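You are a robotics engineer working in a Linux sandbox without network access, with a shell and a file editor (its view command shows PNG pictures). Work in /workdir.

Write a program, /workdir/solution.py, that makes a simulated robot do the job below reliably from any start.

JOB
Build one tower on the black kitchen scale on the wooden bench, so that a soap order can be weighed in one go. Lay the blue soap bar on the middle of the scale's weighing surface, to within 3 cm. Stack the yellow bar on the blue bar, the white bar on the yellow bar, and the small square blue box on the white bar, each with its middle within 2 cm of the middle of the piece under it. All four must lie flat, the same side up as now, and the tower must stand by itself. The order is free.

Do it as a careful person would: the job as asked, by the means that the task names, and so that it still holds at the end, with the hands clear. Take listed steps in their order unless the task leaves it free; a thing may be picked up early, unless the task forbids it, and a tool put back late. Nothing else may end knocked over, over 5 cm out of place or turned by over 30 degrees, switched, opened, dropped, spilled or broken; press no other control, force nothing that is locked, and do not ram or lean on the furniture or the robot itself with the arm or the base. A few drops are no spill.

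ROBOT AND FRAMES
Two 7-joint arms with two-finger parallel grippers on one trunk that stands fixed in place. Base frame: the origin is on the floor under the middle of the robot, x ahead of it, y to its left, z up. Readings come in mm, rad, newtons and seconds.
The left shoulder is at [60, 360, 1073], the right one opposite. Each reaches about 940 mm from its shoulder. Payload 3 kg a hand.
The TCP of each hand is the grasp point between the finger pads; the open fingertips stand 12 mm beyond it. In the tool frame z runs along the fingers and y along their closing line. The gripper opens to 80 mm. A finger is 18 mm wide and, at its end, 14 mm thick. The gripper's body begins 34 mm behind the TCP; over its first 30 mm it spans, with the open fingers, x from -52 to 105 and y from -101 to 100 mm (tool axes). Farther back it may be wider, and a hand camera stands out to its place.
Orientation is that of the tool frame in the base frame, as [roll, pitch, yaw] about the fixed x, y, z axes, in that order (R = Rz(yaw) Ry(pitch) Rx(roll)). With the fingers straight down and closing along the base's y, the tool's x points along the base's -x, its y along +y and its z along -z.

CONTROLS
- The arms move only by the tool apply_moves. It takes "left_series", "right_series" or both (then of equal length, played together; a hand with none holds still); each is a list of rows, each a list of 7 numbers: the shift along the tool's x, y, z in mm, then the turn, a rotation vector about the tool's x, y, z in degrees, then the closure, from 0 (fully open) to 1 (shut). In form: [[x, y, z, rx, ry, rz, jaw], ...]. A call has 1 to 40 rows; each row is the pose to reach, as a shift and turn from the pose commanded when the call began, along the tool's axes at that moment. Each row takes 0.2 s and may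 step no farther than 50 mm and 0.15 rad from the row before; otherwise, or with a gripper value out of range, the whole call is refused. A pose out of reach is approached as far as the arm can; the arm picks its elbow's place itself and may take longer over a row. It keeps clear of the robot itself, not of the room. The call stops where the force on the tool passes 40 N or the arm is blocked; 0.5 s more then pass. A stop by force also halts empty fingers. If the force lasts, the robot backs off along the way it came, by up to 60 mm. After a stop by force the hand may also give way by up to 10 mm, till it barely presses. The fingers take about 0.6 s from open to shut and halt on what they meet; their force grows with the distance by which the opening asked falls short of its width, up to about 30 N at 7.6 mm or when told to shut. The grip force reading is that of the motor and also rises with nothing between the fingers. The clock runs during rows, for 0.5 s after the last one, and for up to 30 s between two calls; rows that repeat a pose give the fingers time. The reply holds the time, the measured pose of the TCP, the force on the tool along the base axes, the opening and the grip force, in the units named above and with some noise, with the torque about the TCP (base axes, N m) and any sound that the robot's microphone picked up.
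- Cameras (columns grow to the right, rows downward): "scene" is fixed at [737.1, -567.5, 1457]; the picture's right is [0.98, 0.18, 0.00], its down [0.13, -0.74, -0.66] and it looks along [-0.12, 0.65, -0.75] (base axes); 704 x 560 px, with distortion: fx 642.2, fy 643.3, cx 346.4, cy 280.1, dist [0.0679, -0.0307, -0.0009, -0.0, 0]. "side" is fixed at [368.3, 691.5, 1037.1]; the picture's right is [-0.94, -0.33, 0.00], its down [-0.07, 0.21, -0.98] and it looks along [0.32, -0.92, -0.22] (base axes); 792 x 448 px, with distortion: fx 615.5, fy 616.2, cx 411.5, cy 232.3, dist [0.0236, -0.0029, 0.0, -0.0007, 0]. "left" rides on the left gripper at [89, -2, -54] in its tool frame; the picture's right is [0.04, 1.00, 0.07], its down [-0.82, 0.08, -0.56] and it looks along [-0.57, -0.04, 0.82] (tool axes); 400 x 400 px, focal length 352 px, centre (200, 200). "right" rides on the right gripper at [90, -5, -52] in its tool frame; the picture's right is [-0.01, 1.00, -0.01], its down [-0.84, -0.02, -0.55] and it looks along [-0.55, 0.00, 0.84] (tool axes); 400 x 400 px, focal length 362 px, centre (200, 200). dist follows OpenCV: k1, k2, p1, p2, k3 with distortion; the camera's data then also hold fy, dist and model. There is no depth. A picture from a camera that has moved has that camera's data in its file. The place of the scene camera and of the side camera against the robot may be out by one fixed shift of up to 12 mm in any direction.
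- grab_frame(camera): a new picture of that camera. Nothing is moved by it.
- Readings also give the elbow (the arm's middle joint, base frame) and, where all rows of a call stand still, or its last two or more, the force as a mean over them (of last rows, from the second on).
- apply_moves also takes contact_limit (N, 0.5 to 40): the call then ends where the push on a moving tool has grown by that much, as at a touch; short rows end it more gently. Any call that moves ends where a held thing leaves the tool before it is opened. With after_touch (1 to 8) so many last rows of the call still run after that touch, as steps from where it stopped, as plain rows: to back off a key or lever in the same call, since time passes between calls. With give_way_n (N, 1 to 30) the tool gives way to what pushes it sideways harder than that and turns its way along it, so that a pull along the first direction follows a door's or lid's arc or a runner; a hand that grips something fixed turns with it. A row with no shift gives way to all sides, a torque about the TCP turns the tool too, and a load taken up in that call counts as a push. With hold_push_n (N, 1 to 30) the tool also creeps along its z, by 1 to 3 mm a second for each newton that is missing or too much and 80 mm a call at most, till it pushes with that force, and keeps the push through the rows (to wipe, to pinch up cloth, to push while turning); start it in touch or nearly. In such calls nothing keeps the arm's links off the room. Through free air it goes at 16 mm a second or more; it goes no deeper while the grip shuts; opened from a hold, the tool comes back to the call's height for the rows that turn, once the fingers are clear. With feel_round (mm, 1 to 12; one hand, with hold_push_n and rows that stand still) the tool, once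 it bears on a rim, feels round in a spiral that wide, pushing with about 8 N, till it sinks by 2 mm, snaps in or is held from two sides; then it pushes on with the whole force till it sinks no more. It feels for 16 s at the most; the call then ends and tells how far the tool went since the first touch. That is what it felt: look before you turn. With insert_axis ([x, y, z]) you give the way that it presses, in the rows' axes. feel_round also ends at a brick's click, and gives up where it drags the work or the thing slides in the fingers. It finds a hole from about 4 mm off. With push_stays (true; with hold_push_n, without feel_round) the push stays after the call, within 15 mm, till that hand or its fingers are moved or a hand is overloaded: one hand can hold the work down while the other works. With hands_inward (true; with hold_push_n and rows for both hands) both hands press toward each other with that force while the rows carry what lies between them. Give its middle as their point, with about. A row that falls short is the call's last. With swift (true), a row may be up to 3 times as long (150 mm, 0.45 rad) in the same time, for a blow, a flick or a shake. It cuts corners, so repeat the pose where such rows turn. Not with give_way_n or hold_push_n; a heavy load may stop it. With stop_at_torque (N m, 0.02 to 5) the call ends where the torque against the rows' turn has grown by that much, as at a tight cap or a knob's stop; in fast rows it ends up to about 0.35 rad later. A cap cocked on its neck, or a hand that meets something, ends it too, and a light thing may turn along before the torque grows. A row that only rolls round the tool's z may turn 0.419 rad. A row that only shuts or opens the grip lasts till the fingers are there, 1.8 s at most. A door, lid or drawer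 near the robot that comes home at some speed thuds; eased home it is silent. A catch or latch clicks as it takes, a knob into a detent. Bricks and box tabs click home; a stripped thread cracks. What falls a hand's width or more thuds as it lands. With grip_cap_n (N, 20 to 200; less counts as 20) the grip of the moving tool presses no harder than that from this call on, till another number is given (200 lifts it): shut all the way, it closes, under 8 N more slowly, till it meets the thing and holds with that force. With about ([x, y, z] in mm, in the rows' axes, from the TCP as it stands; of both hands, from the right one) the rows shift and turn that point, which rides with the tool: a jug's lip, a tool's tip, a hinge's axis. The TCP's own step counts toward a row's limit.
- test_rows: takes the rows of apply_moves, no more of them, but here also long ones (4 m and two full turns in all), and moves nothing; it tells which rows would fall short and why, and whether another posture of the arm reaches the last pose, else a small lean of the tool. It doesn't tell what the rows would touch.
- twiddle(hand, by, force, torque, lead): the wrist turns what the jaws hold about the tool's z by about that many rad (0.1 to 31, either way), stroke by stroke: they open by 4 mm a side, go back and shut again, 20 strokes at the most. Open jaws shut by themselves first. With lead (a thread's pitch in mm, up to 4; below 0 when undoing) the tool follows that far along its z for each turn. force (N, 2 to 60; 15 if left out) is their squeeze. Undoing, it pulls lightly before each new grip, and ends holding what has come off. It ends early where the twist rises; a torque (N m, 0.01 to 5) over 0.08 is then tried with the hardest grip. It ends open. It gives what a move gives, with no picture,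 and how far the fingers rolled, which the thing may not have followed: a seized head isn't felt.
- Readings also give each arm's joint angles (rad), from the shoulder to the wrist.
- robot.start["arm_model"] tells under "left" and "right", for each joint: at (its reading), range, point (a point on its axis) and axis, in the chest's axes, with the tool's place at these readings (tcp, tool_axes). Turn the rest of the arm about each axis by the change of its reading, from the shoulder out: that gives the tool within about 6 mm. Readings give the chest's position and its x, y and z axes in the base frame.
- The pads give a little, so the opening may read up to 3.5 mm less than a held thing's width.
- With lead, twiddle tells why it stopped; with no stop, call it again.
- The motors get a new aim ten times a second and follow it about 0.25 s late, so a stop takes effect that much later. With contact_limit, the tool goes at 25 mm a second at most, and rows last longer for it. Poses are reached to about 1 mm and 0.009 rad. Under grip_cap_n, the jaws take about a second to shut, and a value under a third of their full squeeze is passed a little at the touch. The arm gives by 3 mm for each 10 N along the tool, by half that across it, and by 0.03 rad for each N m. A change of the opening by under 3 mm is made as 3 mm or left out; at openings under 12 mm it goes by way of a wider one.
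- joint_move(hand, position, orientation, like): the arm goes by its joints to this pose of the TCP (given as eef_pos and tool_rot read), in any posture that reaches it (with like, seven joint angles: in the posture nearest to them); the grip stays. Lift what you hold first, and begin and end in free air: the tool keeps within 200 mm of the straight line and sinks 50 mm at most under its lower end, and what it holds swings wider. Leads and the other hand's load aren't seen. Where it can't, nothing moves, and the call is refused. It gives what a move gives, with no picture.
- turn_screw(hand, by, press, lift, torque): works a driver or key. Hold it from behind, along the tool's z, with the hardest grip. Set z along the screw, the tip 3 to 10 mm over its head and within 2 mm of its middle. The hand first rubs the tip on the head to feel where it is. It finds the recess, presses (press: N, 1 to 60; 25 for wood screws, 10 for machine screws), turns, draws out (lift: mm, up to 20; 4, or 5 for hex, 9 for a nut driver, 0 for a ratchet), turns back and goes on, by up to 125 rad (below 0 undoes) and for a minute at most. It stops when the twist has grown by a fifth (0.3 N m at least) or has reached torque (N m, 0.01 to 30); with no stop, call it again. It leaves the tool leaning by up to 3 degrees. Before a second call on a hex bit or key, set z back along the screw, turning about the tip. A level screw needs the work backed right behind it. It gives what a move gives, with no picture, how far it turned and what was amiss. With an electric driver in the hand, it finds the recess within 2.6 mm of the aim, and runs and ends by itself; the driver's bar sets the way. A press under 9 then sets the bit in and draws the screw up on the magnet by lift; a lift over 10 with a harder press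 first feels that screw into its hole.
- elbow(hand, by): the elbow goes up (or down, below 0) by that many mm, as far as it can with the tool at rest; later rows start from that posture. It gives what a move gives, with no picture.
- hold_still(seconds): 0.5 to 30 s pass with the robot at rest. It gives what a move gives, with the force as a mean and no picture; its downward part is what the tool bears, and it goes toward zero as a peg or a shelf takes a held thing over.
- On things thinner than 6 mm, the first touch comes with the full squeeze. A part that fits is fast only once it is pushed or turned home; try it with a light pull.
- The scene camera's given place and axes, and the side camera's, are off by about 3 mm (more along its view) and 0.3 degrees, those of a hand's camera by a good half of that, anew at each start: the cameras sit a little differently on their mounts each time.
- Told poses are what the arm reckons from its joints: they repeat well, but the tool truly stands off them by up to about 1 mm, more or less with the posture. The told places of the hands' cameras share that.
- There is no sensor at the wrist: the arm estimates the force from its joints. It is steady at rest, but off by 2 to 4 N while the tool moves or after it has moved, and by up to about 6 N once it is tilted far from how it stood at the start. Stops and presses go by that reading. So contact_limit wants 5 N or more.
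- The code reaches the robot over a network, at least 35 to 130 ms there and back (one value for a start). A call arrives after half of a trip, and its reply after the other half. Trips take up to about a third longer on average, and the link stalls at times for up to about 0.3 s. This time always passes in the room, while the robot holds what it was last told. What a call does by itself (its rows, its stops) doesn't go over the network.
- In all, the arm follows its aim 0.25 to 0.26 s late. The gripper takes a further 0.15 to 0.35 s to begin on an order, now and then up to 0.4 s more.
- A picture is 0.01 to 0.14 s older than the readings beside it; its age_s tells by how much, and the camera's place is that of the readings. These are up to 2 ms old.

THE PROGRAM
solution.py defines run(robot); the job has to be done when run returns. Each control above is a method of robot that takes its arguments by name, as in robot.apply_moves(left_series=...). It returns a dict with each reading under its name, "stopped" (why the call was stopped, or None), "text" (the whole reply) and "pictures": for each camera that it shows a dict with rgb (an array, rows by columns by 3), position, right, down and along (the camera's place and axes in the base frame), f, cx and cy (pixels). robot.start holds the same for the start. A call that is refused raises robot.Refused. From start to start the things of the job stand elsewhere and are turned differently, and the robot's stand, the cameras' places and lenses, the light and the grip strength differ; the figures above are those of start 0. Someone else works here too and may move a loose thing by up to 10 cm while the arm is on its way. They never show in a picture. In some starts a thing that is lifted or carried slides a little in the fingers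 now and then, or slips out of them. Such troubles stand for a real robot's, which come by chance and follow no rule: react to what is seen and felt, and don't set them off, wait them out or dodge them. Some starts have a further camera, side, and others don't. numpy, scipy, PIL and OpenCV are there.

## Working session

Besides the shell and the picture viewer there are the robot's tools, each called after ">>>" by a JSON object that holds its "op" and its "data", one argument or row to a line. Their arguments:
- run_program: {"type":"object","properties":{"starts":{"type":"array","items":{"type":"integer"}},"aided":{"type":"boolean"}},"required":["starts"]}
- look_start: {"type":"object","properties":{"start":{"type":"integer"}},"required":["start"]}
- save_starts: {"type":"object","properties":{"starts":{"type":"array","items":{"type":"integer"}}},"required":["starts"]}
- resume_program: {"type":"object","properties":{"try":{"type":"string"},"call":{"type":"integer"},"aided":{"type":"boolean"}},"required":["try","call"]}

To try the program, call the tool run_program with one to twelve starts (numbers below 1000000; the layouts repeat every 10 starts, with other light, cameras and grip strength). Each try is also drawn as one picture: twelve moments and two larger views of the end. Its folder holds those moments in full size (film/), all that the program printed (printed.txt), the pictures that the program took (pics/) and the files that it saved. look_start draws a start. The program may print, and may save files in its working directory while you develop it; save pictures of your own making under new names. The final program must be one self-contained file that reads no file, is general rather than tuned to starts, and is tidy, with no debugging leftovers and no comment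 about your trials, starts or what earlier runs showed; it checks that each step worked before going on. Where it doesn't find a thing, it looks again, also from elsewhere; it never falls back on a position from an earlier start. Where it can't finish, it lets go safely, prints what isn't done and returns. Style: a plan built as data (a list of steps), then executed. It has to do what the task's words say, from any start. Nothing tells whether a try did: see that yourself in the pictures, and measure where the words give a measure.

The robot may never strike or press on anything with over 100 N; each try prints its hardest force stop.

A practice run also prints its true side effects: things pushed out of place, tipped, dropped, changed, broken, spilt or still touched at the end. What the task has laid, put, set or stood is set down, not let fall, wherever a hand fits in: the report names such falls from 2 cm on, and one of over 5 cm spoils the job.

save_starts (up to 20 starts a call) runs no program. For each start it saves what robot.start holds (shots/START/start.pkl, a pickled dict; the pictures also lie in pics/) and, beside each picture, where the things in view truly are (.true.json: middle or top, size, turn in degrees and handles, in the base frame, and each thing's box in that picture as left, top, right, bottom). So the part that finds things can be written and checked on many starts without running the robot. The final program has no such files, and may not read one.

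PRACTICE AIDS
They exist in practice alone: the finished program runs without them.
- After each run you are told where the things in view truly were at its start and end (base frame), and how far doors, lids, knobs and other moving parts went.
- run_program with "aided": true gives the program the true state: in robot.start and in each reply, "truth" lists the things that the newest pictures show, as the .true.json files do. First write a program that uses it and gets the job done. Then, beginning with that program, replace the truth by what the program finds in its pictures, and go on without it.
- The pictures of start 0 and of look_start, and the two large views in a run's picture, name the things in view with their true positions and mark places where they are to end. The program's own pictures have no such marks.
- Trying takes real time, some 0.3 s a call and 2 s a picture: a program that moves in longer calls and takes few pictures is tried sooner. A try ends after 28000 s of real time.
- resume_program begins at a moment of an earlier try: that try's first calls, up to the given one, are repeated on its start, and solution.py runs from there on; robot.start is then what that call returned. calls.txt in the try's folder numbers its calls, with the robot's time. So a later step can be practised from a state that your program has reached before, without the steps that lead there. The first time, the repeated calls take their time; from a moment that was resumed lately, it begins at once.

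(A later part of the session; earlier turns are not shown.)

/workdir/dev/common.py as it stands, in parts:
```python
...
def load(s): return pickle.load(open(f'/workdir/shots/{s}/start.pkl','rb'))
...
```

```bash
cd /workdir && ls -la . src dev runs | head -100 && cat src/a_head.py && cat src/b_see.py
```

```text
.:
total 40
drwxr-xr-x  8 agent agent 4096 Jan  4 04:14 .
drwxr-xr-x 22 root  root  4096 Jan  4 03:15 ..
drwxr-xr-x  2 agent agent 4096 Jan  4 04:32 dev
drwxr-xr-x  2 agent agent 4096 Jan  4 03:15 pics
drwxr-xr-x 28 agent agent 4096 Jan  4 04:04 runs
drwxr-xr-x 42 agent agent 4096 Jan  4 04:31 shots
-rw-r--r--  1 agent agent 6109 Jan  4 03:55 solution.py
drwxr-xr-x  2 agent agent 4096 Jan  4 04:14 src
drwxr-xr-x  3 agent agent 4096 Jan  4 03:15 start0

dev:
total 13440
drwxr-xr-x 2 agent agent    4096 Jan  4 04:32 .
drwxr-xr-x 8 agent agent    4096 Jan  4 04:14 ..
-rw-r--r-- 1 agent agent    2626 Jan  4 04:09 common.py
-rw-r--r-- 1 agent agent    3987 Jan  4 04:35 ev1.py
-rw-r--r-- 1 agent agent    1798 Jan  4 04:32 ev2.py
-rw-r--r-- 1 agent agent    2056 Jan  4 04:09 kin.py
-rw-r--r-- 1 agent agent 3503831 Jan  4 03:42 m0.png
-rw-r--r-- 1 agent agent 3567941 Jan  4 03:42 m1.png
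-rw-r--r-- 1 agent agent 2243702 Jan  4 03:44 rect.png
-rw-r--r-- 1 agent agent     713 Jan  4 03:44 rect.py
-rw-r--r-- 1 agent agent    1637 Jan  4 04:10 scat.py
-rw-r--r-- 1 agent agent 2553827 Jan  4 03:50 sheet.png
-rw-r--r-- 1 agent agent     402 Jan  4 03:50 sheet.py
-rw-r--r-- 1 agent agent    1581 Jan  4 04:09 stats.py
-rw-r--r-- 1 agent agent    1066 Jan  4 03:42 summ.py
-rw-r--r-- 1 agent agent 1837431 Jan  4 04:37 z.png

runs:
total 112
drwxr-xr-x 28 agent agent 4096 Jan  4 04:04 .
drwxr-xr-x  8 agent agent 4096 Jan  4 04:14 ..
drwxr-xr-x  4 agent agent 4096 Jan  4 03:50 002_start0
drwxr-xr-x  4 agent agent 4096 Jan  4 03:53 003_start1
drwxr-xr-x  4 agent agent 4096 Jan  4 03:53 003_start10
drwxr-xr-x  4 agent agent 4096 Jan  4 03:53 003_start12
drwxr-xr-x  4 agent agent 4096 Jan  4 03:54 003_start14
drwxr-xr-x  4 agent agent 4096 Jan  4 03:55 003_start2
drwxr-xr-x  4 agent agent 4096 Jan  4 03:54 003_start3
drwxr-xr-x  4 agent agent 4096 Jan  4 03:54 003_start4
drwxr-xr-x  4 agent agent 4096 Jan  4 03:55 003_start5
drwxr-xr-x  4 agent agent 4096 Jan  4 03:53 003_start6
drwxr-xr-x  4 agent agent 4096 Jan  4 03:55 003_start7
drwxr-xr-x  4 agent agent 4096 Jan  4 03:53 003_start8
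drwxr-xr-x  4 agent agent 4096 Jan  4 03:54 003_start9
drwxr-xr-x  4 agent agent 4096 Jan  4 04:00 004_start1
drwxr-xr-x  4 agent agent 4096 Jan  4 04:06 005_start10
drwxr-xr-x  4 agent agent 4096 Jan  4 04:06 005_start12
drwxr-xr-x  4 agent agent 4096 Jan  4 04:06 005_start14
drwxr-xr-x  4 agent agent 4096 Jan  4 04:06 005_start18
drwxr-xr-x  4 agent agent 4096 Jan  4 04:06 005_start2
drwxr-xr-x  4 agent agent 4096 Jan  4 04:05 005_start3
drwxr-xr-x  4 agent agent 4096 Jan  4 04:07 005_start4
drwxr-xr-x  4 agent agent 4096 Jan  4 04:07 005_start5
drwxr-xr-x  4 agent agent 4096 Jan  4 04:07 005_start6
drwxr-xr-x  4 agent agent 4096 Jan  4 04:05 005_start7
drwxr-xr-x  4 agent agent 4096 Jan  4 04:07 005_start8
drwxr-xr-x  4 agent agent 4096 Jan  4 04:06 005_start9

src:
total 32
drwxr-xr-x 2 agent agent  4096 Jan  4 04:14 .
drwxr-xr-x 8 agent agent  4096 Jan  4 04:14 ..
-rw-r--r-- 1 agent agent   479 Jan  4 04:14 a_head.py
-rw-r--r-- 1 agent agent 18367 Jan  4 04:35 b_see.py
"""Stack three soap bars and a small box into one tower on the kitchen scale.

Things are found by colour and located by fitting the outline of a rounded block to the pictures.
Each piece is checked before it is gripped, while it is held and after it has been set down.
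Lengths are in mm and angles in degrees, in the robot's base frame.
"""
import itertools
from dataclasses import dataclass, replace

import cv2
import numpy as np
from scipy.spatial.transform import Rotation

# ---------------------------------------------------------------------------- shapes


@dataclass(frozen=True)
class Kind:
    """What a thing is like. The size is nominal; the fit adjusts it to the pictures."""
    label: str
    size: tuple
    rounding: tuple
    fill: float = 0.6
    symmetry: int = 180
    grip_cap: float = 200.0


KINDS = {
    "scale": Kind("kitchen scale", (220, 170, 18), (20, 20, 2)),
    "blue": Kind("blue bar", (100, 55, 36), (5, 5, 5)),
    "yellow": Kind("yellow bar", (100, 55, 36), (5, 5, 5)),
    "white": Kind("white bar", (100, 55, 36), (5, 5, 5)),
    "box": Kind("blue box", (45, 45, 20), (1, 1, 1), fill=0.25, symmetry=90, grip_cap=20.0),
}
UP = np.array([0.0, 0.0, 1.0])
SIGNS = np.array(list(itertools.product((-1.0, 1.0), repeat=3)))
OCTANT = np.array([d for d in itertools.product((0.0, 1.0), repeat=3) if any(d)])
OCTANT /= np.linalg.norm(OCTANT, axis=1, keepdims=True)


def turn(axis, degrees):
    """The rotation about the x, y or z axis."""
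    return cv2.Rodrigues(np.eye(3)["xyz".index(axis)] * np.radians(degrees))[0]


def wrap(angle, period=360):
    return (angle + period / 2) % period - period / 2


def ramp(value, zero, one):
    return np.clip((value - zero) / (one - zero), 0, 1)


def grid(xs, ys, z=0.0):
    """Points on a level plane, as an array of len(xs) by len(ys) by 3."""
    x, y = np.meshgrid(xs, ys, indexing="ij")
    return np.stack([x, y, np.full(x.shape, float(z))], -1)


@dataclass(frozen=True, eq=False)
class Block:
    """A thing's size and pose; the columns of rot are its length, width and height axes."""
    name: str
    size: np.ndarray
    centre: np.ndarray
    rot: np.ndarray

    @property
    def yaw(self):
        axis = self.rot[:, 0] if abs(self.rot[2, 0]) < 0.8 else self.rot[:, 2]
        return float(np.degrees(np.arctan2(axis[1], axis[0])))

    @property
    def tilt(self):
        return float(np.degrees(np.arccos(min(1.0, abs(self.rot[2, 2])))))

    @property
    def height(self):
        return float(np.abs(self.rot[2]) @ self.size)

    @property
    def top(self):
        return self.centre[2] + self.height / 2

    @property
    def foot(self):
        return self.centre[2] - self.height / 2

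    def local(self, points):
        return (points - self.centre) @ self.rot

    def world(self, points):
        return points @ self.rot.T + self.centre

    def surface(self):
        """Points whose convex hull is the block with its edges rounded."""
        rounding = np.array(KINDS[self.name].rounding)
        corner = self.size / 2 - rounding + OCTANT * rounding
        return self.world((SIGNS[:, None] * corner).reshape(-1, 3))

    def distance(self, points):
        """How far the points are from the block; below 0 inside it."""
        out = np.abs(self.local(points)) - self.size / 2
        return np.linalg.norm(np.maximum(out, 0), axis=-1) + np.minimum(out.max(-1), 0)

    def covers(self, point, margin=0.0):
        """Whether the point lies over or under the block."""
        return self.distance(np.array([point[0], point[1], self.centre[2]])) < margin

    def hides(self, eye, points):
        """Which of the points are hidden behind the block from the eye."""
        start = self.local(eye)
        ray = self.local(points) - start
        ray = np.where(np.abs(ray) < 1e-9, 1e-9, ray)
        a, b = (-self.size / 2 - start) / ray, (self.size / 2 - start) / ray
        enter, leave = np.minimum(a, b).max(-1), np.maximum(a, b).min(-1)
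        return (enter < leave) & (leave > 0) & (enter < 0.995)


# ---------------------------------------------------------------------------- seeing


class View:
    """One picture with its camera, and how much each pixel looks like each thing."""

    def __init__(self, picture, blockers=()):
        self.eye = np.array(picture["position"], float)
        self.axes = np.array([picture["right"], picture["down"], picture["along"]], float)
        self.focal = np.array([picture["f"], picture.get("fy", picture["f"])])
        self.middle = np.array([picture["cx"], picture["cy"]]) - 0.5
        self.dist = picture.get("dist", np.zeros(5))
        self.blockers = list(blockers)
        rgb = cv2.GaussianBlur(np.asarray(picture["rgb"], np.float32), (0, 0), 1.0)
        logs = np.log(rgb + 12)
        self.colour = np.dstack([logs[..., 1] - logs[..., 0], logs[..., 2] - logs[..., 1], rgb.max(-1)])
        self.maps, self.telling = {}, {}

    def rays(self, points):
        """The points' undistorted picture coordinates and their depths."""
        local = (points - self.eye) @ self.axes.T
        depth = np.maximum(local[..., 2:], 5.0)
        return local[..., :2] / depth, depth[..., 0]

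    def project(self, points):
        x, y = np.moveaxis(self.rays(points)[0], -1, 0)
        k1, k2, p1, p2, k3 = self.dist
        r = np.minimum(x * x + y * y, 1.0)
        gain = 1 + r * (k1 + r * (k2 + r * k3))
        bent = [x * gain + 2 * p1 * x * y + p2 * (r + 2 * x * x), y * gain + p1 * (r + 2 * y * y) + 2 * p2 * x * y]
        return np.stack(bent, -1) * self.focal + self.middle

    def sees(self, points, others=(), border=3):
        pixels = self.project(points)
        seen = ((pixels > border) & (pixels < np.array(self.colour.shape[1::-1]) - 1 - border)).all(-1)
        for block in (*self.blockers, *others):
            seen &= ~block.hides(self.eye, points)
        return seen

    @staticmethod
    def read(image, pixels):
        """The image's values at a two-dimensional array of pixel positions."""
        return cv2.remap(image, pixels.astype(np.float32), None, cv2.INTER_LINEAR, borderMode=cv2.BORDER_REPLICATE)

    def colours_at(self, points, others):
        """The colours at those points of a grid that can be seen."""
        return self.read(self.colour, self.project(points))[self.sees(points, others)]

    def wood_colour(self, bench_points, others):
        """The bench's typical colour in this picture, or None if too little of it shows."""
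        colours = self.colours_at(bench_points, others)
        green, blue, level = colours.T
        colours = colours[(green < -0.1) & (blue < -0.25) & (blue > -1.15) & (level > 35)]
        if len(colours) < 60:
            return None
        wood = np.median(colours, 0)
        for radius in (0.25, 0.15):
            near = np.linalg.norm(colours[:, :2] - wood[:2], axis=1) < radius
            wood = np.median(colours[near], 0) if near.any() else wood
        return wood

    def classify(self, wood, things):
        """Rate the pixels from 0 to 1 for each thing, by their colour against that of the wood."""
        green, blue, level = np.moveaxis(self.colour, -1, 0)
        paler = green - wood[0] + blue - wood[1]
        light = level / wood[2]
        violet = blue - 0.5 * np.minimum(green, 0)
        # In warm light the box's sides are grey: still cooler than the wood or the white bar.
        warm = wood[1] + 0.2
        for bar in (thing for thing in things if thing.name == "white"):
            top = bar.world(grid(np.linspace(-0.4, 0.4, 15), np.linspace(-0.35, 0.35, 9), 0.5) * bar.size)
            colours = self.colours_at(top, [thing for thing in things if thing is not bar])
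            if len(colours) > 10:
                warm = max(warm, np.median(colours[:, 1]))
        bluish = ramp(blue - warm, 0.08, 0.2) * ramp(green - blue, 0.16, 0.06)
        dark_red = ramp(blue - wood[1] - 1.3 * (green - wood[0]), 0.12, 0.28) * ramp(green - wood[0], 0.12, 0.04)
        maps = {
            "wood": ramp(np.hypot(green - wood[0], blue - wood[1]), 0.24, 0.14) * ramp(light, 0.25, 0.4),
            "scale": ramp(light, 0.62, 0.38) * ramp(paler, 0.12, 0.3) * ramp(green + blue, 0.35, 0.15),
            "blue": ramp(green + 0.5 * blue, 0.02, 0.26),
            "yellow": ramp(wood[1] - blue + 0.5 * (green - wood[0]), 0.07, 0.3) * ramp(green - wood[0], -0.4, -0.25),
            "white": ramp(paler, 0.1, 0.32) * ramp(violet, 0.08, 0.0) * ramp(green, 0.25, 0.12) * ramp(light, 0.4, 0.6),
            "box": np.maximum(bluish * np.maximum(ramp(light, 0.3, 0.5), ramp(np.hypot(green, blue), 0.1, 0.18)),
                              dark_red * ramp(light, 0.9, 0.7)),
        }
        self.maps = {name: image.astype(np.float32) for name, image in maps.items()}
        # The box is printed in dark red and light blue; only the blue tells it from other things.
        light_blue = maps["box"] * ramp(violet, -0.03, 0.06) * ramp(green, -0.22, -0.1) * ramp(light, 0.3, 0.55)
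        self.telling = dict(self.maps, box=light_blue.astype(np.float32))
        return self

    def outline(self, block, others):
        """Visible points round the block's silhouette, their outward normals, and the visible share."""
        surface = block.surface()
        flat = self.rays(surface)[0]
        hull = cv2.convexHull(flat.astype(np.float32), returnPoints=False).ravel()
        loop = np.append(hull, hull[0])
        run = np.append(0, np.cumsum(np.linalg.norm(np.diff(surface[loop], axis=0), axis=1)))
        at = (np.arange(120) + 0.5) * run[-1] / 120
        points = np.stack([np.interp(at, run, column) for column in surface[loop].T], -1)
        along = np.diff(flat[loop], axis=0)[np.searchsorted(run, at) - 1]
        normals = along[:, ::-1] * (1, -1) / (np.linalg.norm(along, axis=1, keepdims=True) + 1e-12)
        normals *= np.sign(((self.rays(points)[0] - flat.mean(0)) * normals).sum(-1, keepdims=True))
        seen = self.sees(points, others)
        return points[seen], normals[seen], seen.mean()

    def edges(self, name, points, normals, reach):
        """How many pixels out along each normal the thing's colour ends, and how clearly."""
        pixels = self.project(points)
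        span = int(np.clip(reach * self.focal[0] / np.median(self.rays(points)[1]), 3, 70))
        width = 3 if span < 10 else 5
        steps = np.arange(-span - width, span + width + 1)
        lines = pixels[:, None] + normals[:, None] * steps[:, None]
        sums = np.pad(np.cumsum(self.read(self.maps[name], lines), axis=1), ((0, 0), (1, 0)))
        i = np.arange(width, width + 2 * span + 1)
        inside, outside = (sums[:, i] - sums[:, i - width]) / width, (sums[:, i + width + 1] - sums[:, i + 1]) / width
        colours = self.read(self.colour, lines)
        colours[..., 2] = 0.6 * np.log(colours[..., 2] + 12)
        change = np.linalg.norm(colours[:, i + 1] - colours[:, i - 1], axis=-1)
        # A sharp change of colour counts too, unless the thing's colour goes on beyond it.
        grain = np.percentile(change, 25)
        clarity = inside - outside + 0.5 * ramp(change, 0.015 + grain, 0.08 + 2 * grain) * (1 - outside)
        best = np.argmax(clarity * (1 - 0.25 * (steps[i] / span) ** 2), axis=1)
        near = (change ** 2 + 1e-9) * (np.abs(steps[i] - steps[i][best, None]) <= 2)
        return near @ steps[i] / near.sum(1), clarity[np.arange(len(best)), best]

    def match(self, block, others):
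        """How well the picture bears the block out, from 0 to 1, and how much of its outline shows."""
        points, normals, share = self.outline(block, others)
        if len(points) < 12:
            return 0.0, share
        offset, clarity = self.edges(block.name, points, normals, 3)
        slack = np.maximum(1.8, 1.5 * self.focal[0] / self.rays(points)[1])
        support = np.mean((np.abs(offset) < slack) & (clarity > 0.25))
        inner = block.centre + (points - block.centre) * np.array([0.9, 0.7, 0.45])[:, None, None]
        fill = self.read(self.telling[block.name], self.project(inner))[self.sees(inner, others)]
        full = KINDS[block.name].fill
        return float(support * ramp(fill.mean(), full / 3, full)) if len(fill) else 0.0, share

    def bench_around(self, block, others):
        """The share of the block's surroundings that is bench, scale or another known thing."""
        points, normals, _ = self.outline(block, others)
        if not len(points):
            return 0.0
        ring = points + 12 * normals @ self.axes[:2]
        ground = self.maps["wood"] if block.name == "scale" else np.maximum(self.maps["wood"], self.maps["scale"])
        known = np.zeros(len(ring), bool)
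        for other in others:
            known |= other.hides(self.eye, self.eye + 2 * (ring - self.eye))
        return float(np.maximum(self.read(ground, self.project(ring[None]))[0], known).mean())


@dataclass(frozen=True)
class Freedom:
    """How far a fit may take a block from its first guess: shifts, turns and shares of its size."""
    shift: tuple
    turn: tuple
    size: float = 0.0


SLIDING = Freedom((100, 100, 0), (0, 0, 60))
RESTING = Freedom((100, 100, 20), (0, 0, 60), 0.02)
TUMBLED = Freedom((100, 100, 30), (25, 25, 60))
IN_FINGERS = Freedom((20, 2, 12), (1, 15, 2))


def fit(block, views, others=(), freedom=SLIDING, frame=np.eye(3), reaches=(14, 14, 9, 6, 3, 3)):
    """Move the block till its outline lies on the edges in the views. Returns it and its match."""
    spread = np.concatenate([freedom.shift, np.radians(freedom.turn), np.full(2, freedom.size)])
    moved = np.zeros(8)
    for reach in reaches:
        slopes, offsets, weights = [], [], []
        for view in views:
            points, normals, _ = view.outline(block, others)
            if len(points) < 12:
                continue
            offset, clarity = view.edges(block.name, points, normals, reach)
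            flat, depth = view.rays(points)
            pull = normals @ view.axes[:2] - (normals * flat).sum(-1, keepdims=True) * view.axes[2]
            pull *= (view.focal[0] / depth)[:, None]
            growth = (pull @ block.rot * block.local(points))[:, :2]
            slopes.append(np.hstack([pull @ frame, np.cross(points - block.centre, pull) @ frame, growth]) * spread)
            offsets.append(offset)
            weights.append(0.15 * ramp(clarity, 0.15, 0.6))
        if not slopes:
            return block, 0.0
        slopes, offsets, weights = np.vstack(slopes), np.concatenate(offsets), np.concatenate(weights)
        step, left = np.zeros(8), np.zeros(len(offsets))
        for _ in range(5):
            usual = max(1.0, 1.5 * float(np.median(np.abs(left))))
            weighted = slopes.T * weights / (1 + (left / usual) ** 2)
            step = np.linalg.solve(weighted @ slopes + np.eye(8), weighted @ offsets - moved)
            left = offsets - slopes @ step
        moved += step
        step = step * spread
        block = replace(block, centre=block.centre + frame @ step[:3],
                        rot=cv2.Rodrigues(frame @ step[3:6])[0] @ block.rot,
                        size=block.size * np.exp([*step[6:], 0]))
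    rated = [view.match(block, others) for view in views]
    return block, min((match * float(ramp(share, 0.05, 0.25)) for match, share in rated if share > 0), default=0.0)


def polish(block, views, others, freedom, frame=np.eye(3)):
    """Like fit, but where the result is doubtful it also tries from guesses a little to each side."""
    best = fit(block, views, others, freedom, frame)
    if best[1] < 0.85:
        for nudge in np.array([[1, 0, 0], [-1, 0, 0], [0, 1, 0], [0, -1, 0]]) * 10.0:
            guess = replace(block, centre=best[0].centre + best[0].rot @ nudge, rot=best[0].rot)
            best = max(best, fit(guess, views, others, freedom, frame, (5, 4, 3, 3)), key=lambda f: f[1])
    return best


def blobs(view, name, size, level, middle, radius):
    """The places on a level plane where the picture shows most of a thing's colour, best first."""
    cell = 4.0
    steps = np.arange(-radius, radius + cell, cell)
    plane = grid(middle[0] + steps, middle[1] + steps, level)
    top = (view.read(view.telling[name], view.project(plane)) * view.sees(plane)).astype(np.float32)
    sigma = np.sqrt(size[0] * size[1]) / 3.5 / cell
    inner, outer = (cv2.GaussianBlur(top, (0, 0), s, borderType=cv2.BORDER_CONSTANT) for s in (sigma, 2.5 * sigma))
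    response = inner - outer
    peaks = (response == cv2.dilate(response, np.ones((9, 9)))) & (response > 0.08)
    return plane[peaks][np.argsort(-response[peaks])]


def search(name, size, view, others, level, middle, radius, rest=np.eye(3), freedom=SLIDING):
    """Look for a thing that rests at the given level. Returns the fits with their matches."""
    height = np.abs(rest[2]) @ size
    found = []
    for place in blobs(view, name, size, level + height / 2, middle, radius)[:4]:
        yaws = range(0, KINDS[name].symmetry if rest[2, 2] else 180, 30)
        guesses = [Block(name, size, place, turn("z", yaw) @ rest) for yaw in yaws]
        rough = max((fit(guess, [view], others, reaches=(25, 18, 12, 6)) for guess in guesses), key=lambda f: f[1])
        block, match = polish(rough[0], [view], others, freedom)
        shown = ramp(view.outline(block, others)[2], 0.25, 0.7) * ramp(view.bench_around(block, others), 0.05, 0.35)
        found.append((block, match * float(shown)))
    return found


def find_bench(view, scale):
    """The bench top as a thin block: it runs out from the scale to the first long, sharp edges."""
    middle = np.array([*scale.centre[:2], scale.foot])

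    def edge(outward, half_length):
        start = np.abs(outward @ scale.rot) @ scale.size / 2 + 40
        out = np.arange(start, 600, 2.0)
        across = np.linspace(-half_length, half_length, 50)
        points = middle + out[:, None, None] * outward + across[:, None] * np.cross(UP, outward)
        colours = view.read(view.colour, view.project(points))
        colours[..., 2] = 0.4 * np.log(colours[..., 2] + 12)
        change = np.linalg.norm(colours[4:] - colours[:-4], axis=-1)
        seen = view.sees(points[2:-2])
        strength = np.array([np.percentile(c[s], 35) if s.sum() > 15 else 0.0 for c, s in zip(change, seen)])
        if strength.max() < 0.09:
            return out[-1], 0.0
        first = int(np.argmax(strength >= 0.09))
        peak = first + int(np.argmax(strength[first:first + 4]))
        return out[peak + 2], strength[peak]

    rot = max((turn("z", yaw) for yaw in range(-12, 13)), key=lambda r: edge(r[:, 0], 280)[1])
    far, near = edge(rot[:, 0], 280)[0], edge(-rot[:, 0], 280)[0]
    left, right = edge(rot[:, 1], 150)[0], edge(-rot[:, 1], 150)[0]
    centre = middle + rot @ [(far - near) / 2, (left - right) / 2, -10]
    return Block("bench", np.array([far + near, left + right, 20.0]), centre, rot)
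```

```bash
cd /workdir && cat solution.py && cat dev/kin.py && cat dev/common.py
```

```text
import numpy as np, pickle, time
from scipy.spatial.transform import Rotation as Rot
DOWN=np.diag([-1.,1,-1])
def attitude(yaw,tilt): return Rot.from_euler('yz',[-tilt,yaw],degrees=True).as_matrix()@DOWN
class B:
    def __init__(s,robot):
        s.r=robot; s.last=robot.start; s.yaw={'left':0.,'right':0.}; s.tilt={'left':0.,'right':0.}; s.jaw={'left':0.,'right':0.}; s.log=[]
    def pose(s,h): return np.array(s.last[h+'_eef_pos']),Rot.from_euler('xyz',s.last[h+'_tool_rot']).as_matrix()
    def rows(s,h,p,yaw,tilt,jaw,step=35):
        p0,R0=s.pose(h); y0,t0=s.yaw[h],s.tilt[h]
        n=int(max(np.linalg.norm(p-p0)/step,(abs(yaw-y0)+abs(tilt-t0))/7.5))+1
        out=[]
        for i in range(1,n+1):
            f=i/n
            R=attitude(y0+f*(yaw-y0),t0+f*(tilt-t0))
            out.append([*(R0.T@(p-p0)*f),*Rot.from_matrix(R0.T@R).as_rotvec(degrees=True),jaw])
        return [[float(v) for v in r] for r in out]
    def go(s,h,p,yaw=None,tilt=None,jaw=None,step=35,tag='',**k):
        yaw=s.yaw[h] if yaw is None else yaw; tilt=s.tilt[h] if tilt is None else tilt; jaw=s.jaw[h] if jaw is None else jaw
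        p=np.array(p,float)
        if abs(yaw-s.yaw[h])>150:
            s.go(h,(p+s.pose(h)[0])/2,(yaw+s.yaw[h])/2,(tilt+s.tilt[h])/2)
        t=time.time()
        r=s.r.apply_moves(**{h+'_series':s.rows(h,p,yaw,tilt,jaw,step)},**k)
        s.last=r; s.yaw[h]=yaw; s.tilt[h]=tilt; s.jaw[h]=jaw
        q,R=s.pose(h)
        if (r['stopped'] and tag!='set') or np.linalg.norm(q-p)>8: print(tag,h,'t',r['time'],'err',np.round(q-p,1),np.round(Rot.from_matrix(R@attitude(yaw,tilt).T).as_rotvec(degrees=True),1),'stop',r['stopped'],'F',r[h+'_ft_force'],'gap',r[h+'_finger_gap'],r[h+'_gripper_force'],'q',r[h+'_joint angles'],list(r['pictures']),round(time.time()-t,1))
        return r
    def shot(s,cams,tag):
        for c in cams:
            r=s.r.grab_frame(camera=c); s.log.append((tag,c,r))

def things(r):
    T=r['truth']; return T['things'] if isinstance(T,dict) else T
def run(robot):
    import contextlib
    with open('out.txt','w') as f, contextlib.redirect_stdout(f): run2(robot)
def run2(robot):
    b=B(robot); W={}
    def update(r,tag,held=None):
        T=things(r)
        bars=[t for t in T if t['name']=='laundry soap bar']; new={}
        if len(bars)==3: new=dict(zip(['blue','yellow','white'],bars))
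        else:
            for t in bars:
                ref={n:(b.pose(held[1])[0] if held and held[0]==n else W[n]['centre']) for n in ['blue','yellow','white']}
                new[min(ref,key=lambda n:np.linalg.norm(np.subtract(ref[n],t['centre'])))]=t
        for t in T:
            if t['name']=='laundry blue box': new['box']=t
            if t['name']=='kitchen scale': new['scale']=t
            if t['name']=='kitchen scale pan': new['pan']=dict(t,centre=t['top'])
        for n,t in new.items():
            if held and held[0]==n:
                p,R=b.pose(held[1]); print('   held',tag,b.last['time'],np.round(R.T@(t['centre']-p),1),'tilt',t['tilt'],'gap',b.last[held[1]+'_finger_gap'])
            elif n in W and np.linalg.norm(np.subtract(W[n]['centre'],t['centre']))>4 and not tag.endswith('placed'):
                print('MOVED',n,'at',tag,b.last['time'],W[n]['centre'],W[n]['yaw'],'->',t['centre'],t['yaw'],t.get('tilt'))
        W.update(new); return new
    def look(cams,tag,held=None):
        for c in cams:
            r=robot.grab_frame(camera=c); r['named']=update(r,tag,held); r['all']=dict(W); r['state']={k:v for k,v in b.last.items() if k!='pictures'}; b.log.append((tag,c,r))
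    update(robot.start,'start')
    try:
      b.go('left',[400,330,1020],-180,0); b.go('right',[400,-330,1020],180,0)
      look(['scene'],'park')
      for name,under,h,tilt in [('blue','pan','right',25),('yellow','blue','left',30),('white','yellow','right',30),('box','white','left',20)]:
       for attempt in range(3):
        if h=='left' and W['pan']['top'][1]<-110: h='right'
        sg=1 if h=='right' else -1
        per=90 if name=='box' else 180
        def aim():
            t=W[name]; yaw=180*sg+(t['yaw']+per/2)%per-per/2
            return np.array(t['centre'])+[0,0,4 if name!='box' else 8],yaw,attitude(yaw,-tilt)[:,2]
        g,yaw,z=aim()
        b.go(h,g-z*170,yaw,-tilt,jaw=0,tag='high'); look([h],name+' high')
        for i in range(3):
            g,yaw,z=aim()
            b.go(h,g-z*60,yaw,tag='low'); look([h],name+' low')
            if np.linalg.norm(aim()[0]-g)<4: break
        r=b.go(h,g,step=5,contact_limit=8,tag='down'); look([h],name+' down')
        if r['stopped'] or np.linalg.norm(aim()[0]-g)>4:
            b.go(h,g-z*80); continue
        r=b.go(h,g,jaw=1,tag='grip'); print(name,'grip',r[h+'_finger_gap'],r[h+'_gripper_force'])
        off=g[2]-W[name]['foot_top_z'][0]
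        def top(): return np.array([*W[under]['centre'][:2],W[under]['foot_top_z'][1] if under!='pan' else W['pan']['top'][2]])
        def lost(r):
            if r['stopped'] or r[h+'_finger_gap']<30:
                print('LOST',name,r['stopped'],r[h+'_eef_pos'],r[h+'_finger_gap'],r['text'].splitlines()[-2:])
                robot.hold_still(seconds=1); look([h],name+' lost')
                b.go(h,b.pose(h)[0]+[-20,0,80],jaw=0); b.go(h,[400,-330*sg,1020],180*sg,0,tag='park'); look(['scene'],name+' lost'); print(W[name]); return True
        if lost(b.go(h,[g[0],g[1],top()[2]+off+25],step=20,tag='lift')): continue
        look([h],name+' lift',(name,h))
        if lost(b.go(h,top()+[0,0,off+25],180*sg,step=25,tag='over')): continue
        look([h,'scene'],name+' over',(name,h))
        d=np.array(W[name]['centre'])-b.pose(h)[0]
        if lost(b.go(h,top()+[-d[0],-d[1],off+20],tag='over2')): continue
        r=b.go(h,top()+[-d[0],-d[1],off-6],step=3,contact_limit=6,tag='set'); look([h],name+' set',(name,h))
        p=b.pose(h)[0]
        b.go(h,p,jaw=0,tag='open')
        z=attitude(180,-tilt)[:,2]
        b.go(h,p-z*90,tag='back'); look([h],name+' placed')
        b.go(h,[400,-330*sg,1020],180*sg,0,tag='park'); look(['scene'],name+' done')
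        break
    finally:
      pickle.dump(b.log,open('log.pkl','wb'))
from common import *
from scipy.spatial.transform import Rotation as Rot
np.set_printoptions(precision=2,suppress=True,linewidth=150)
DOWN=np.diag([-1.,1,-1])
def attitude(yaw,tilt): return Rot.from_euler('yz',[-tilt,yaw],degrees=True).as_matrix()@DOWN
class Arm:
    def __init__(s,m): 
        s.at=np.array(m['at']); s.pt=np.array(m['point'])+[0,0,1073]; s.ax=np.array(m['axis']); s.tcp=np.array(m['tcp'])+[0,0,1073]; s.R=np.array(m['tool_axes']).T; s.rng=np.array(m['range'])
    def fk(s,q):
        R=np.eye(3); t=np.zeros(3); P=[];A=[]
        for i in range(7):
            p=R@s.pt[i]+t; a=R@s.ax[i]; P.append(p);A.append(a)
            M=cv2.Rodrigues(a/np.linalg.norm(a)*(q[i]-s.at[i]))[0]
            R=M@R; t=M@(t-p)+p
        p=R@s.tcp+t; P=np.array(P);A=np.array(A)
        return p,R@s.R,np.vstack([np.cross(A,p-P).T/1000,A.T])
    def ik(s,q,p,R,rest=None,k=0):
        q=q.copy()
        for it in range(8):
            p0,R0,J=s.fk(q); e=np.r_[(p-p0)/1000,cv2.Rodrigues(R@R0.T)[0].ravel()]
            Ji=J.T@np.linalg.inv(J@J.T+1e-5*np.eye(6)); dq=Ji@e
            if rest is not None and it==0: dq+=k*(np.eye(7)-Ji@J)@(rest-q)
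            q=np.clip(q+dq,*s.rng.T)
        return q
if __name__=='__main__':
  for run in ['005_start2','005_start6','005_start18']:
    d=load(int(run.split('start')[1])); A={h:Arm(d['arm_model'][h]) for h in('left','right')}
    L=pickle.load(open(f'/workdir/runs/{run}/log.pkl','rb')); prev=None
    for tag,c,r in L:
        st=r['state']
        if prev is not None:
          for h in A:
            q0=np.array(prev[h+'_joint angles']); q1=np.array(st[h+'_joint angles'])
            if np.abs(q1-q0).max()<.3 or tag.endswith('placed') or (run!='005_start2' and h=='right'): continue
            p0,R0,_=A[h].fk(q0); p1,R1,_=A[h].fk(q1); w=cv2.Rodrigues(R1@R0.T)[0]; q=q0
            for f in np.linspace(0,1,21)[1:]: q=A[h].ik(q,p0+f*(p1-p0),cv2.Rodrigues(w*f)[0]@R0)
            print(run[4:],tag.ljust(12),h[0],q1,'diff',q-q1,'fkerr',np.linalg.norm(p1-st[h+'_eef_pos']).round(1))
        prev=st
import pickle, json, numpy as np, cv2
def load(s): return pickle.load(open(f'/workdir/shots/{s}/start.pkl','rb'))
def truth(s):
    T=json.load(open(f'/workdir/shots/{s}/pics/000_scene.true.json'))['things']
    bars=[t for t in T if t['name']=='laundry soap bar']
    out=dict(zip(['blue','yellow','white'],bars))
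    for t in T:
        if t['name']=='laundry blue box': out['box']=t
        if t['name']=='kitchen scale': out['scale']=t
        if t['name']=='kitchen scale pan': out['pan']=t
    return out
def project(c,P):
    d=np.asarray(P,float)-c['position']
    z=d@c['along']; x=d@c['right']/z; y=d@c['down']/z
    if 'dist' in c:
        k1,k2,p1,p2,k3=c['dist']; r=x*x+y*y; g=1+r*(k1+r*(k2+r*k3))
        x,y=x*g+2*p1*x*y+p2*(r+2*x*x), y*g+p1*(r+2*y*y)+2*p2*x*y
    return np.stack([c['f']*x+c['cx'],c.get('fy',c['f'])*y+c['cy']],-1)
import glob
def corners(t,shrink=0):
    s=np.array(t['size'])/2-shrink; a=np.radians(t['yaw']); R=np.array([[np.cos(a),-np.sin(a),0],[np.sin(a),np.cos(a),0],[0,0,1]])
    return np.array([[i,j,k] for i in(-1,1) for j in(-1,1) for k in(-1,1)])*s@R.T+t['centre']
def dataset(pattern=('002','004','005'),starts=True):
    out=[]
    if starts:
      for p in sorted(glob.glob('/workdir/shots/*'),key=lambda p:int(p.split('/')[-1])):
        s=int(p.split('/')[-1]); d=load(s); t=truth(s)
        if 'scale' not in t: t['scale']=dict(centre=[t['pan']['top'][0]-18*np.cos(np.radians(t['pan']['yaw']+90)),t['pan']['top'][1]-18*np.sin(np.radians(t['pan']['yaw']+90)),t['pan']['top'][2]-9],size=[170,220,18],yaw=t['pan']['yaw'],foot_top_z=[t['pan']['top'][2]-18,t['pan']['top'][2]])
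        for c in d['pictures']: out.append(dict(run=f's{s}',tag='start',cam=c,pic=d['pictures'][c],W=t,state=d))
    for p in sorted(glob.glob('/workdir/runs/*/log.pkl')):
        if p.split('/')[-2][:3] not in pattern: continue
        for tag,c,r in pickle.load(open(p,'rb')):
            if 'all' not in r: continue
            t=r['all']
            if 'scale' not in t: t['scale']=dict(centre=[t['pan']['top'][0]-18*np.cos(np.radians(t['pan']['yaw']+90)),t['pan']['top'][1]-18*np.sin(np.radians(t['pan']['yaw']+90)),t['pan']['top'][2]-9],size=[170,220,18],yaw=t['pan']['yaw'],foot_top_z=[t['pan']['top'][2]-18,t['pan']['top'][2]])
            out.append(dict(run=p.split('/')[-2],tag=tag,cam=c,pic=r['pictures'][c],W=t,state=r['state']))
    return out
def tmask(pic,t,shrink=0):
    m=np.zeros(pic['rgb'].shape[:2],np.uint8); C=corners(t,shrink)
    if ((C-pic['position'])@pic['along']).min()<5: return m>0
    cv2.fillConvexPoly(m,cv2.convexHull(project(pic,C).astype(np.int32)),1); return m>0
```

```bash
cd /workdir && cat dev/ev1.py && cat dev/ev2.py && python3 -c "
import pickle,numpy as np
d=pickle.load(open('shots/0/start.pkl','rb'))
print(d.keys())
import json
print(json.dumps(d['arm_model'],default=str)[:2500])
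print(d['text'])
"
```

```text
from common import *
import time,sys
exec(open('/workdir/src/a_head.py').read()+open('/workdir/src/b_see.py').read())
np.set_printoptions(precision=1,suppress=True,linewidth=150)
def blk(n,t): return Block(n,np.array(KINDS[n].size,float),np.array(t['centre'],float),turn('z',t['yaw']+(90 if n=='scale' else 0)))
def fingers(st,h):
    p=np.array(st[h+'_eef_pos']); R=Rotation.from_euler('xyz',st[h+'_tool_rot']).as_matrix(); g=st[h+'_finger_gap']
    return [Block('finger',np.array([24.,32,52]),p+R@[0,s*(g/2+14),-11],R) for s in(-1,1)]
def mk(d,last={}):
    B={n:blk(n,d['W'][n]) for n in KINDS}
    v=View(d['pic'],fingers(d['state'],d['cam']) if d['cam'] in('left','right') else ())
    sc=B['scale']; pts=grid(np.arange(-160,161,8.)+sc.centre[0],np.arange(-330,331,8.)+sc.centre[1],sc.foot)
    w=v.wood_colour(pts,[replace(b,size=b.size+10) for b in B.values()])
    if w is None: w=last[d['run'],d['cam']]
    last[d['run'],d['cam']]=w
    return v.classify(w,[] if d['tag'] in('start','park') else list(B.values())),B
def draw(d,v,blocks,name):
    im=d['pic']['rgb'][...,::-1].copy(); m=cv2.cvtColor((v.maps[name]*255).astype(np.uint8),cv2.COLOR_GRAY2BGR)
    for b,c in blocks:
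        for p in v.project(v.outline(b,())[0]): cv2.circle(im,tuple(np.round(p).astype(int)),1,c,-1)
    if d['cam']=='scene':
        c=np.clip(v.project(blocks[0][0].centre).astype(int),100,[604,460]); im,m=[a[c[1]-100:c[1]+100,c[0]-100:c[0]+100] for a in(im,m)]
    im=np.hstack([cv2.resize(a,(250,250)) for a in(im,m)]); cv2.putText(im,f"{d['run']} {d['tag']} {name}",(3,12),0,.45,(0,255,0)); return im
def sheet(ims,n=4,f='z.png'):
    while len(ims)%n: ims.append(ims[0]*0)
    cv2.imwrite('/workdir/dev/'+f,np.vstack([np.hstack(ims[i:i+n]) for i in range(0,len(ims),n)]))
if __name__=='__main__':
    D=dataset(); res={}; worst=[]; false=[]; E=[]; t0=time.time()
    for d in D:
        if d['cam']=='scene' and d['tag'] in('park','start'): names=list(KINDS); kind='scene'
        elif d['cam']!='scene' and d['tag'].split()[-1] in('high','low','placed'): names=[d['tag'].split()[0]]; kind=d['tag'].split()[1]
        else: continue
        v,B=mk(d); got={}; bench=None
        for n in names:
            t=B[n]; others=[b for k,b in B.items() if k!=n] if kind!='scene' else list(got.values())
            F=search(n,t.size,v,others,t.foot,*(((750,0),520) if kind=='scene' else (t.centre,160)),freedom=SLIDING if kind=='scene' else RESTING)
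            if bench: F=[f for f in F if bench.covers(f[0].centre,10)]
            F.sort(key=lambda f:-f[1])
            if not F: print('none',d['run'],d['tag'],n); continue
            got[n]=F[0][0]
            if n=='scale':
                bench=find_bench(v,got[n]); l=bench.local(got[n].centre); E.append([bench.size[0]/2-l[0],bench.size[0]/2+l[0],bench.size[1]/2-l[1],bench.size[1]/2+l[1],wrap(bench.yaw-t.yaw,180)])
            b,q=F[0]; e=np.linalg.norm(b.centre-t.centre); ey=wrap(b.yaw-t.yaw,KINDS[n].symmetry)
            q2=max([f[1] for f in F if np.linalg.norm(f[0].centre-t.centre)>35],default=0)
            for f in F:
                if np.linalg.norm(f[0].centre-t.centre)>35 and f[1]>.3 and d['tag']!='x': false.append((f[1],draw(d,v,[(f[0],(255,255,0))],n),f'{n} {f[1]:.2f} {f[0].centre.round()}'))
            res.setdefault((kind,n),[]).append((e,abs(ey),q,q2)); worst.append((q,draw(d,v,[(t,(0,0,255)),(b,(0,255,0))],n),f"{d['run']} {d['tag']} {n} q={q:.2f} q2={q2:.2f} e={e:.1f}"))
    np.set_printoptions(precision=2)
    print('bench far near left right yaw\n',np.sort(np.array(E),0).T.round().astype(int))
    false.sort(key=lambda w:-w[0]); print([w[2] for w in false[:8]])
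    for k,r in res.items():
        r=np.array(r); print(k,len(r),'err',np.percentile(r[:,0],[50,100]),'yaw',np.percentile(r[:,1],[50,100]),'q',np.percentile(r[:,2],[0,10,50]),'false',r[:,3].max().round(2))
    worst.sort(key=lambda w:w[0]); print([w[2] for w in worst[:8]]); sheet([w[1] for w in worst[:8]+false[:8]]); print(time.time()-t0)
from ev1 import *
np.set_printoptions(precision=1,suppress=True)
D=dataset(starts=False); res={}; prev=None; bad=[]
for d in D:
    if d['cam']=='scene': continue
    v,B=mk(d); n,kind=d['tag'].split(); t=B[n]; others=[b for k,b in B.items() if k!=n]
    h=d['cam']; R=Rotation.from_euler('xyz',d['state'][h+'_tool_rot']).as_matrix()
    if kind=='low' and prev and prev[0]==n+' high' and np.linalg.norm(prev[2].centre-t.centre)<2:
        b,q=polish(replace(t,centre=t.centre+[3,3,4]),[v,prev[1]],others,Freedom((100,100,20),(0,0,60),.03))
        res.setdefault(('two',n),[]).append([*(b.centre-t.centre),*(b.size-t.size)[:2],q*100])
        b,q=polish(replace(t,centre=t.centre+[3,3,4]),[v,prev[1]],others,Freedom((100,100,20),(25,25,60),.03))
        res.setdefault(('two6',n),[]).append([*(b.centre-t.centre),b.tilt,q*100])
    if kind in('down','lift','over','set') and d['W'][n]['tilt']<2 and np.linalg.norm(t.centre-d['state'][h+'_eef_pos'])<15:
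        b,q=fit(replace(t,centre=t.centre+R@[6,0,-4],rot=cv2.Rodrigues(R[:,1]*.1)[0]@t.rot),[v],[],IN_FINGERS,R)
        e=[*(b.centre-t.centre),*np.degrees(cv2.Rodrigues(R.T@b.rot@t.rot.T@R)[0].ravel()),q*100]
        res.setdefault(('held',n),[]).append(e); bad.append((q-np.abs(e[:6]).max()/20,draw(d,v,[(t,(0,0,255)),(b,(0,255,0))],n)))
    if kind=='placed' or kind=='over':
        s=B['scale']; b,q=polish(replace(s,centre=s.centre+[5,5,0]),[v],[x for k,x in B.items() if k!='scale'],SLIDING)
        res.setdefault(('scale',kind+n),[]).append([*(b.centre-s.centre),wrap(b.yaw-s.yaw,180),q*100])
    prev=(d['tag'],v,t)
for k,r in sorted(res.items()):
    r=np.array(r); print(k,len(r),'mean',r.mean(0),'sd',r.std(0),'max',np.abs(r[:,:-1]).max(0),'qmin',r[:,-1].min().round())
bad.sort(key=lambda w:w[0]); sheet([w[1] for w in bad[:8]])
dict_keys(['stopped', 'text', 'time', 'left_eef_pos', 'left_tool_rot', 'left_ft_force', 'left_torque', 'left_finger_gap', 'left_gripper_force', 'left_joint angles', 'left_elbow', 'right_eef_pos', 'right_tool_rot', 'right_ft_force', 'right_torque', 'right_finger_gap', 'right_gripper_force', 'right_joint angles', 'right_elbow', 'chest position', 'chest axes', 'pictures', 'arm_model'])
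{"left": {"at": [0.1412, 0.11676, 0.10175, 1.95966, -0.01361, 1.06552, 0.24836], "range": [[-2.86234, 2.86234], [-1.72788, 1.72788], [-2.86234, 2.86234], [0.10472, 3.03687], [-2.86234, 2.86234], [-0.57596, 3.12414], [-3.64774, 2.07694]], "point": [[60.0, 360.0, 0.0], [60.0, 360.0, 0.0], [96.4, 354.8, 313.8], [176.0, 335.0, 304.3], [540.7, 243.5, 190.7], [540.7, 243.5, 190.7], [626.0, 221.9, 83.8]], "axis": [[0.0, 0.0, -1.0], [0.1408, 0.99, 0.0], [-0.1153, 0.0164, -0.9932], [0.2399, 0.9707, -0.0118], [-0.8482, 0.2155, 0.4837], [0.2463, 0.9692, 0.0], [-0.0004, 0.0, 1.0]], "slides": [false, false, false, false, false, false, false], "tcp": [626.0, 221.8, -16.2], "tool_axes": [[-1.0, 0.0005, -0.0004], [0.0005, 1.0, 0.0], [0.0004, 0.0, -1.0]]}, "right": {"at": [0.10821, -0.24243, 0.10594, 2.50437, 0.03316, 0.87877, 0.19076], "range": [[-2.86234, 2.86234], [-1.72788, 1.72788], [-2.86234, 2.86234], [0.10472, 3.03687], [-2.86234, 2.86234], [-0.57596, 3.12414], [-3.64774, 2.07694]], "point": [[60.0, -360.0, 0.0], [60.0, -360.0, 0.0], [-15.4, -368.2, 306.8], [62.8, -350.9, 326.5], [404.3, -282.4, 144.8], [404.3, -282.4, 144.8], [490.7, -265.8, 37.8]], "axis": [[0.0, 0.0, 1.0], [-0.1081, 0.9941, 0.0], [-0.2386, -0.0259, 0.9708], [-0.2096, 0.9775, -0.0254], [0.7559, 0.1455, -0.6383], [-0.1889, 0.982, 0.0001], [-0.0003, 0.0, -1.0]], "slides": [false, false, false, false, false, false, false], "tcp": [490.6, -265.8, -62.2], "tool_axes": [[-1.0, 0.0007, 0.0003], [0.0007, 1.0, 0.0], [-0.0003, 0.0, -1.0]]}}
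time: 0.0
left_eef_pos: [626.1, 221.6, 1056.6]
left_tool_rot: [-3.142, 0.0, 3.141]
left_ft_force: [0.0, 0.0, 0.0]
left_torque: [0.0, 0.0, 0.0]
left_finger_gap: 79.9
left_gripper_force: 0.0
left_joint angles: [0.141, 0.117, 0.101, 1.96, -0.014, 1.065, 0.248]
left_elbow: [176.0, 335.1, 1377.1]
right_eef_pos: [490.3, -266.0, 1010.6]
right_tool_rot: [-3.141, 0.0, 3.14]
right_ft_force: [0.0, 0.0, 0.0]
right_torque: [0.0, 0.0, 0.0]
right_finger_gap: 79.9
right_gripper_force: 0.2
right_joint angles: [0.108, -0.243, 0.106, 2.505, 0.033, 0.88, 0.19]
right_elbow: [63.0, -351.0, 1398.9]
chest position: [-0.0, -0.0, 1073.0]
chest axes: [[1.0, -0.0003, 0.0], [0.0003, 1.0, 0.0], [0.0, 0.0, 1.0]]
```

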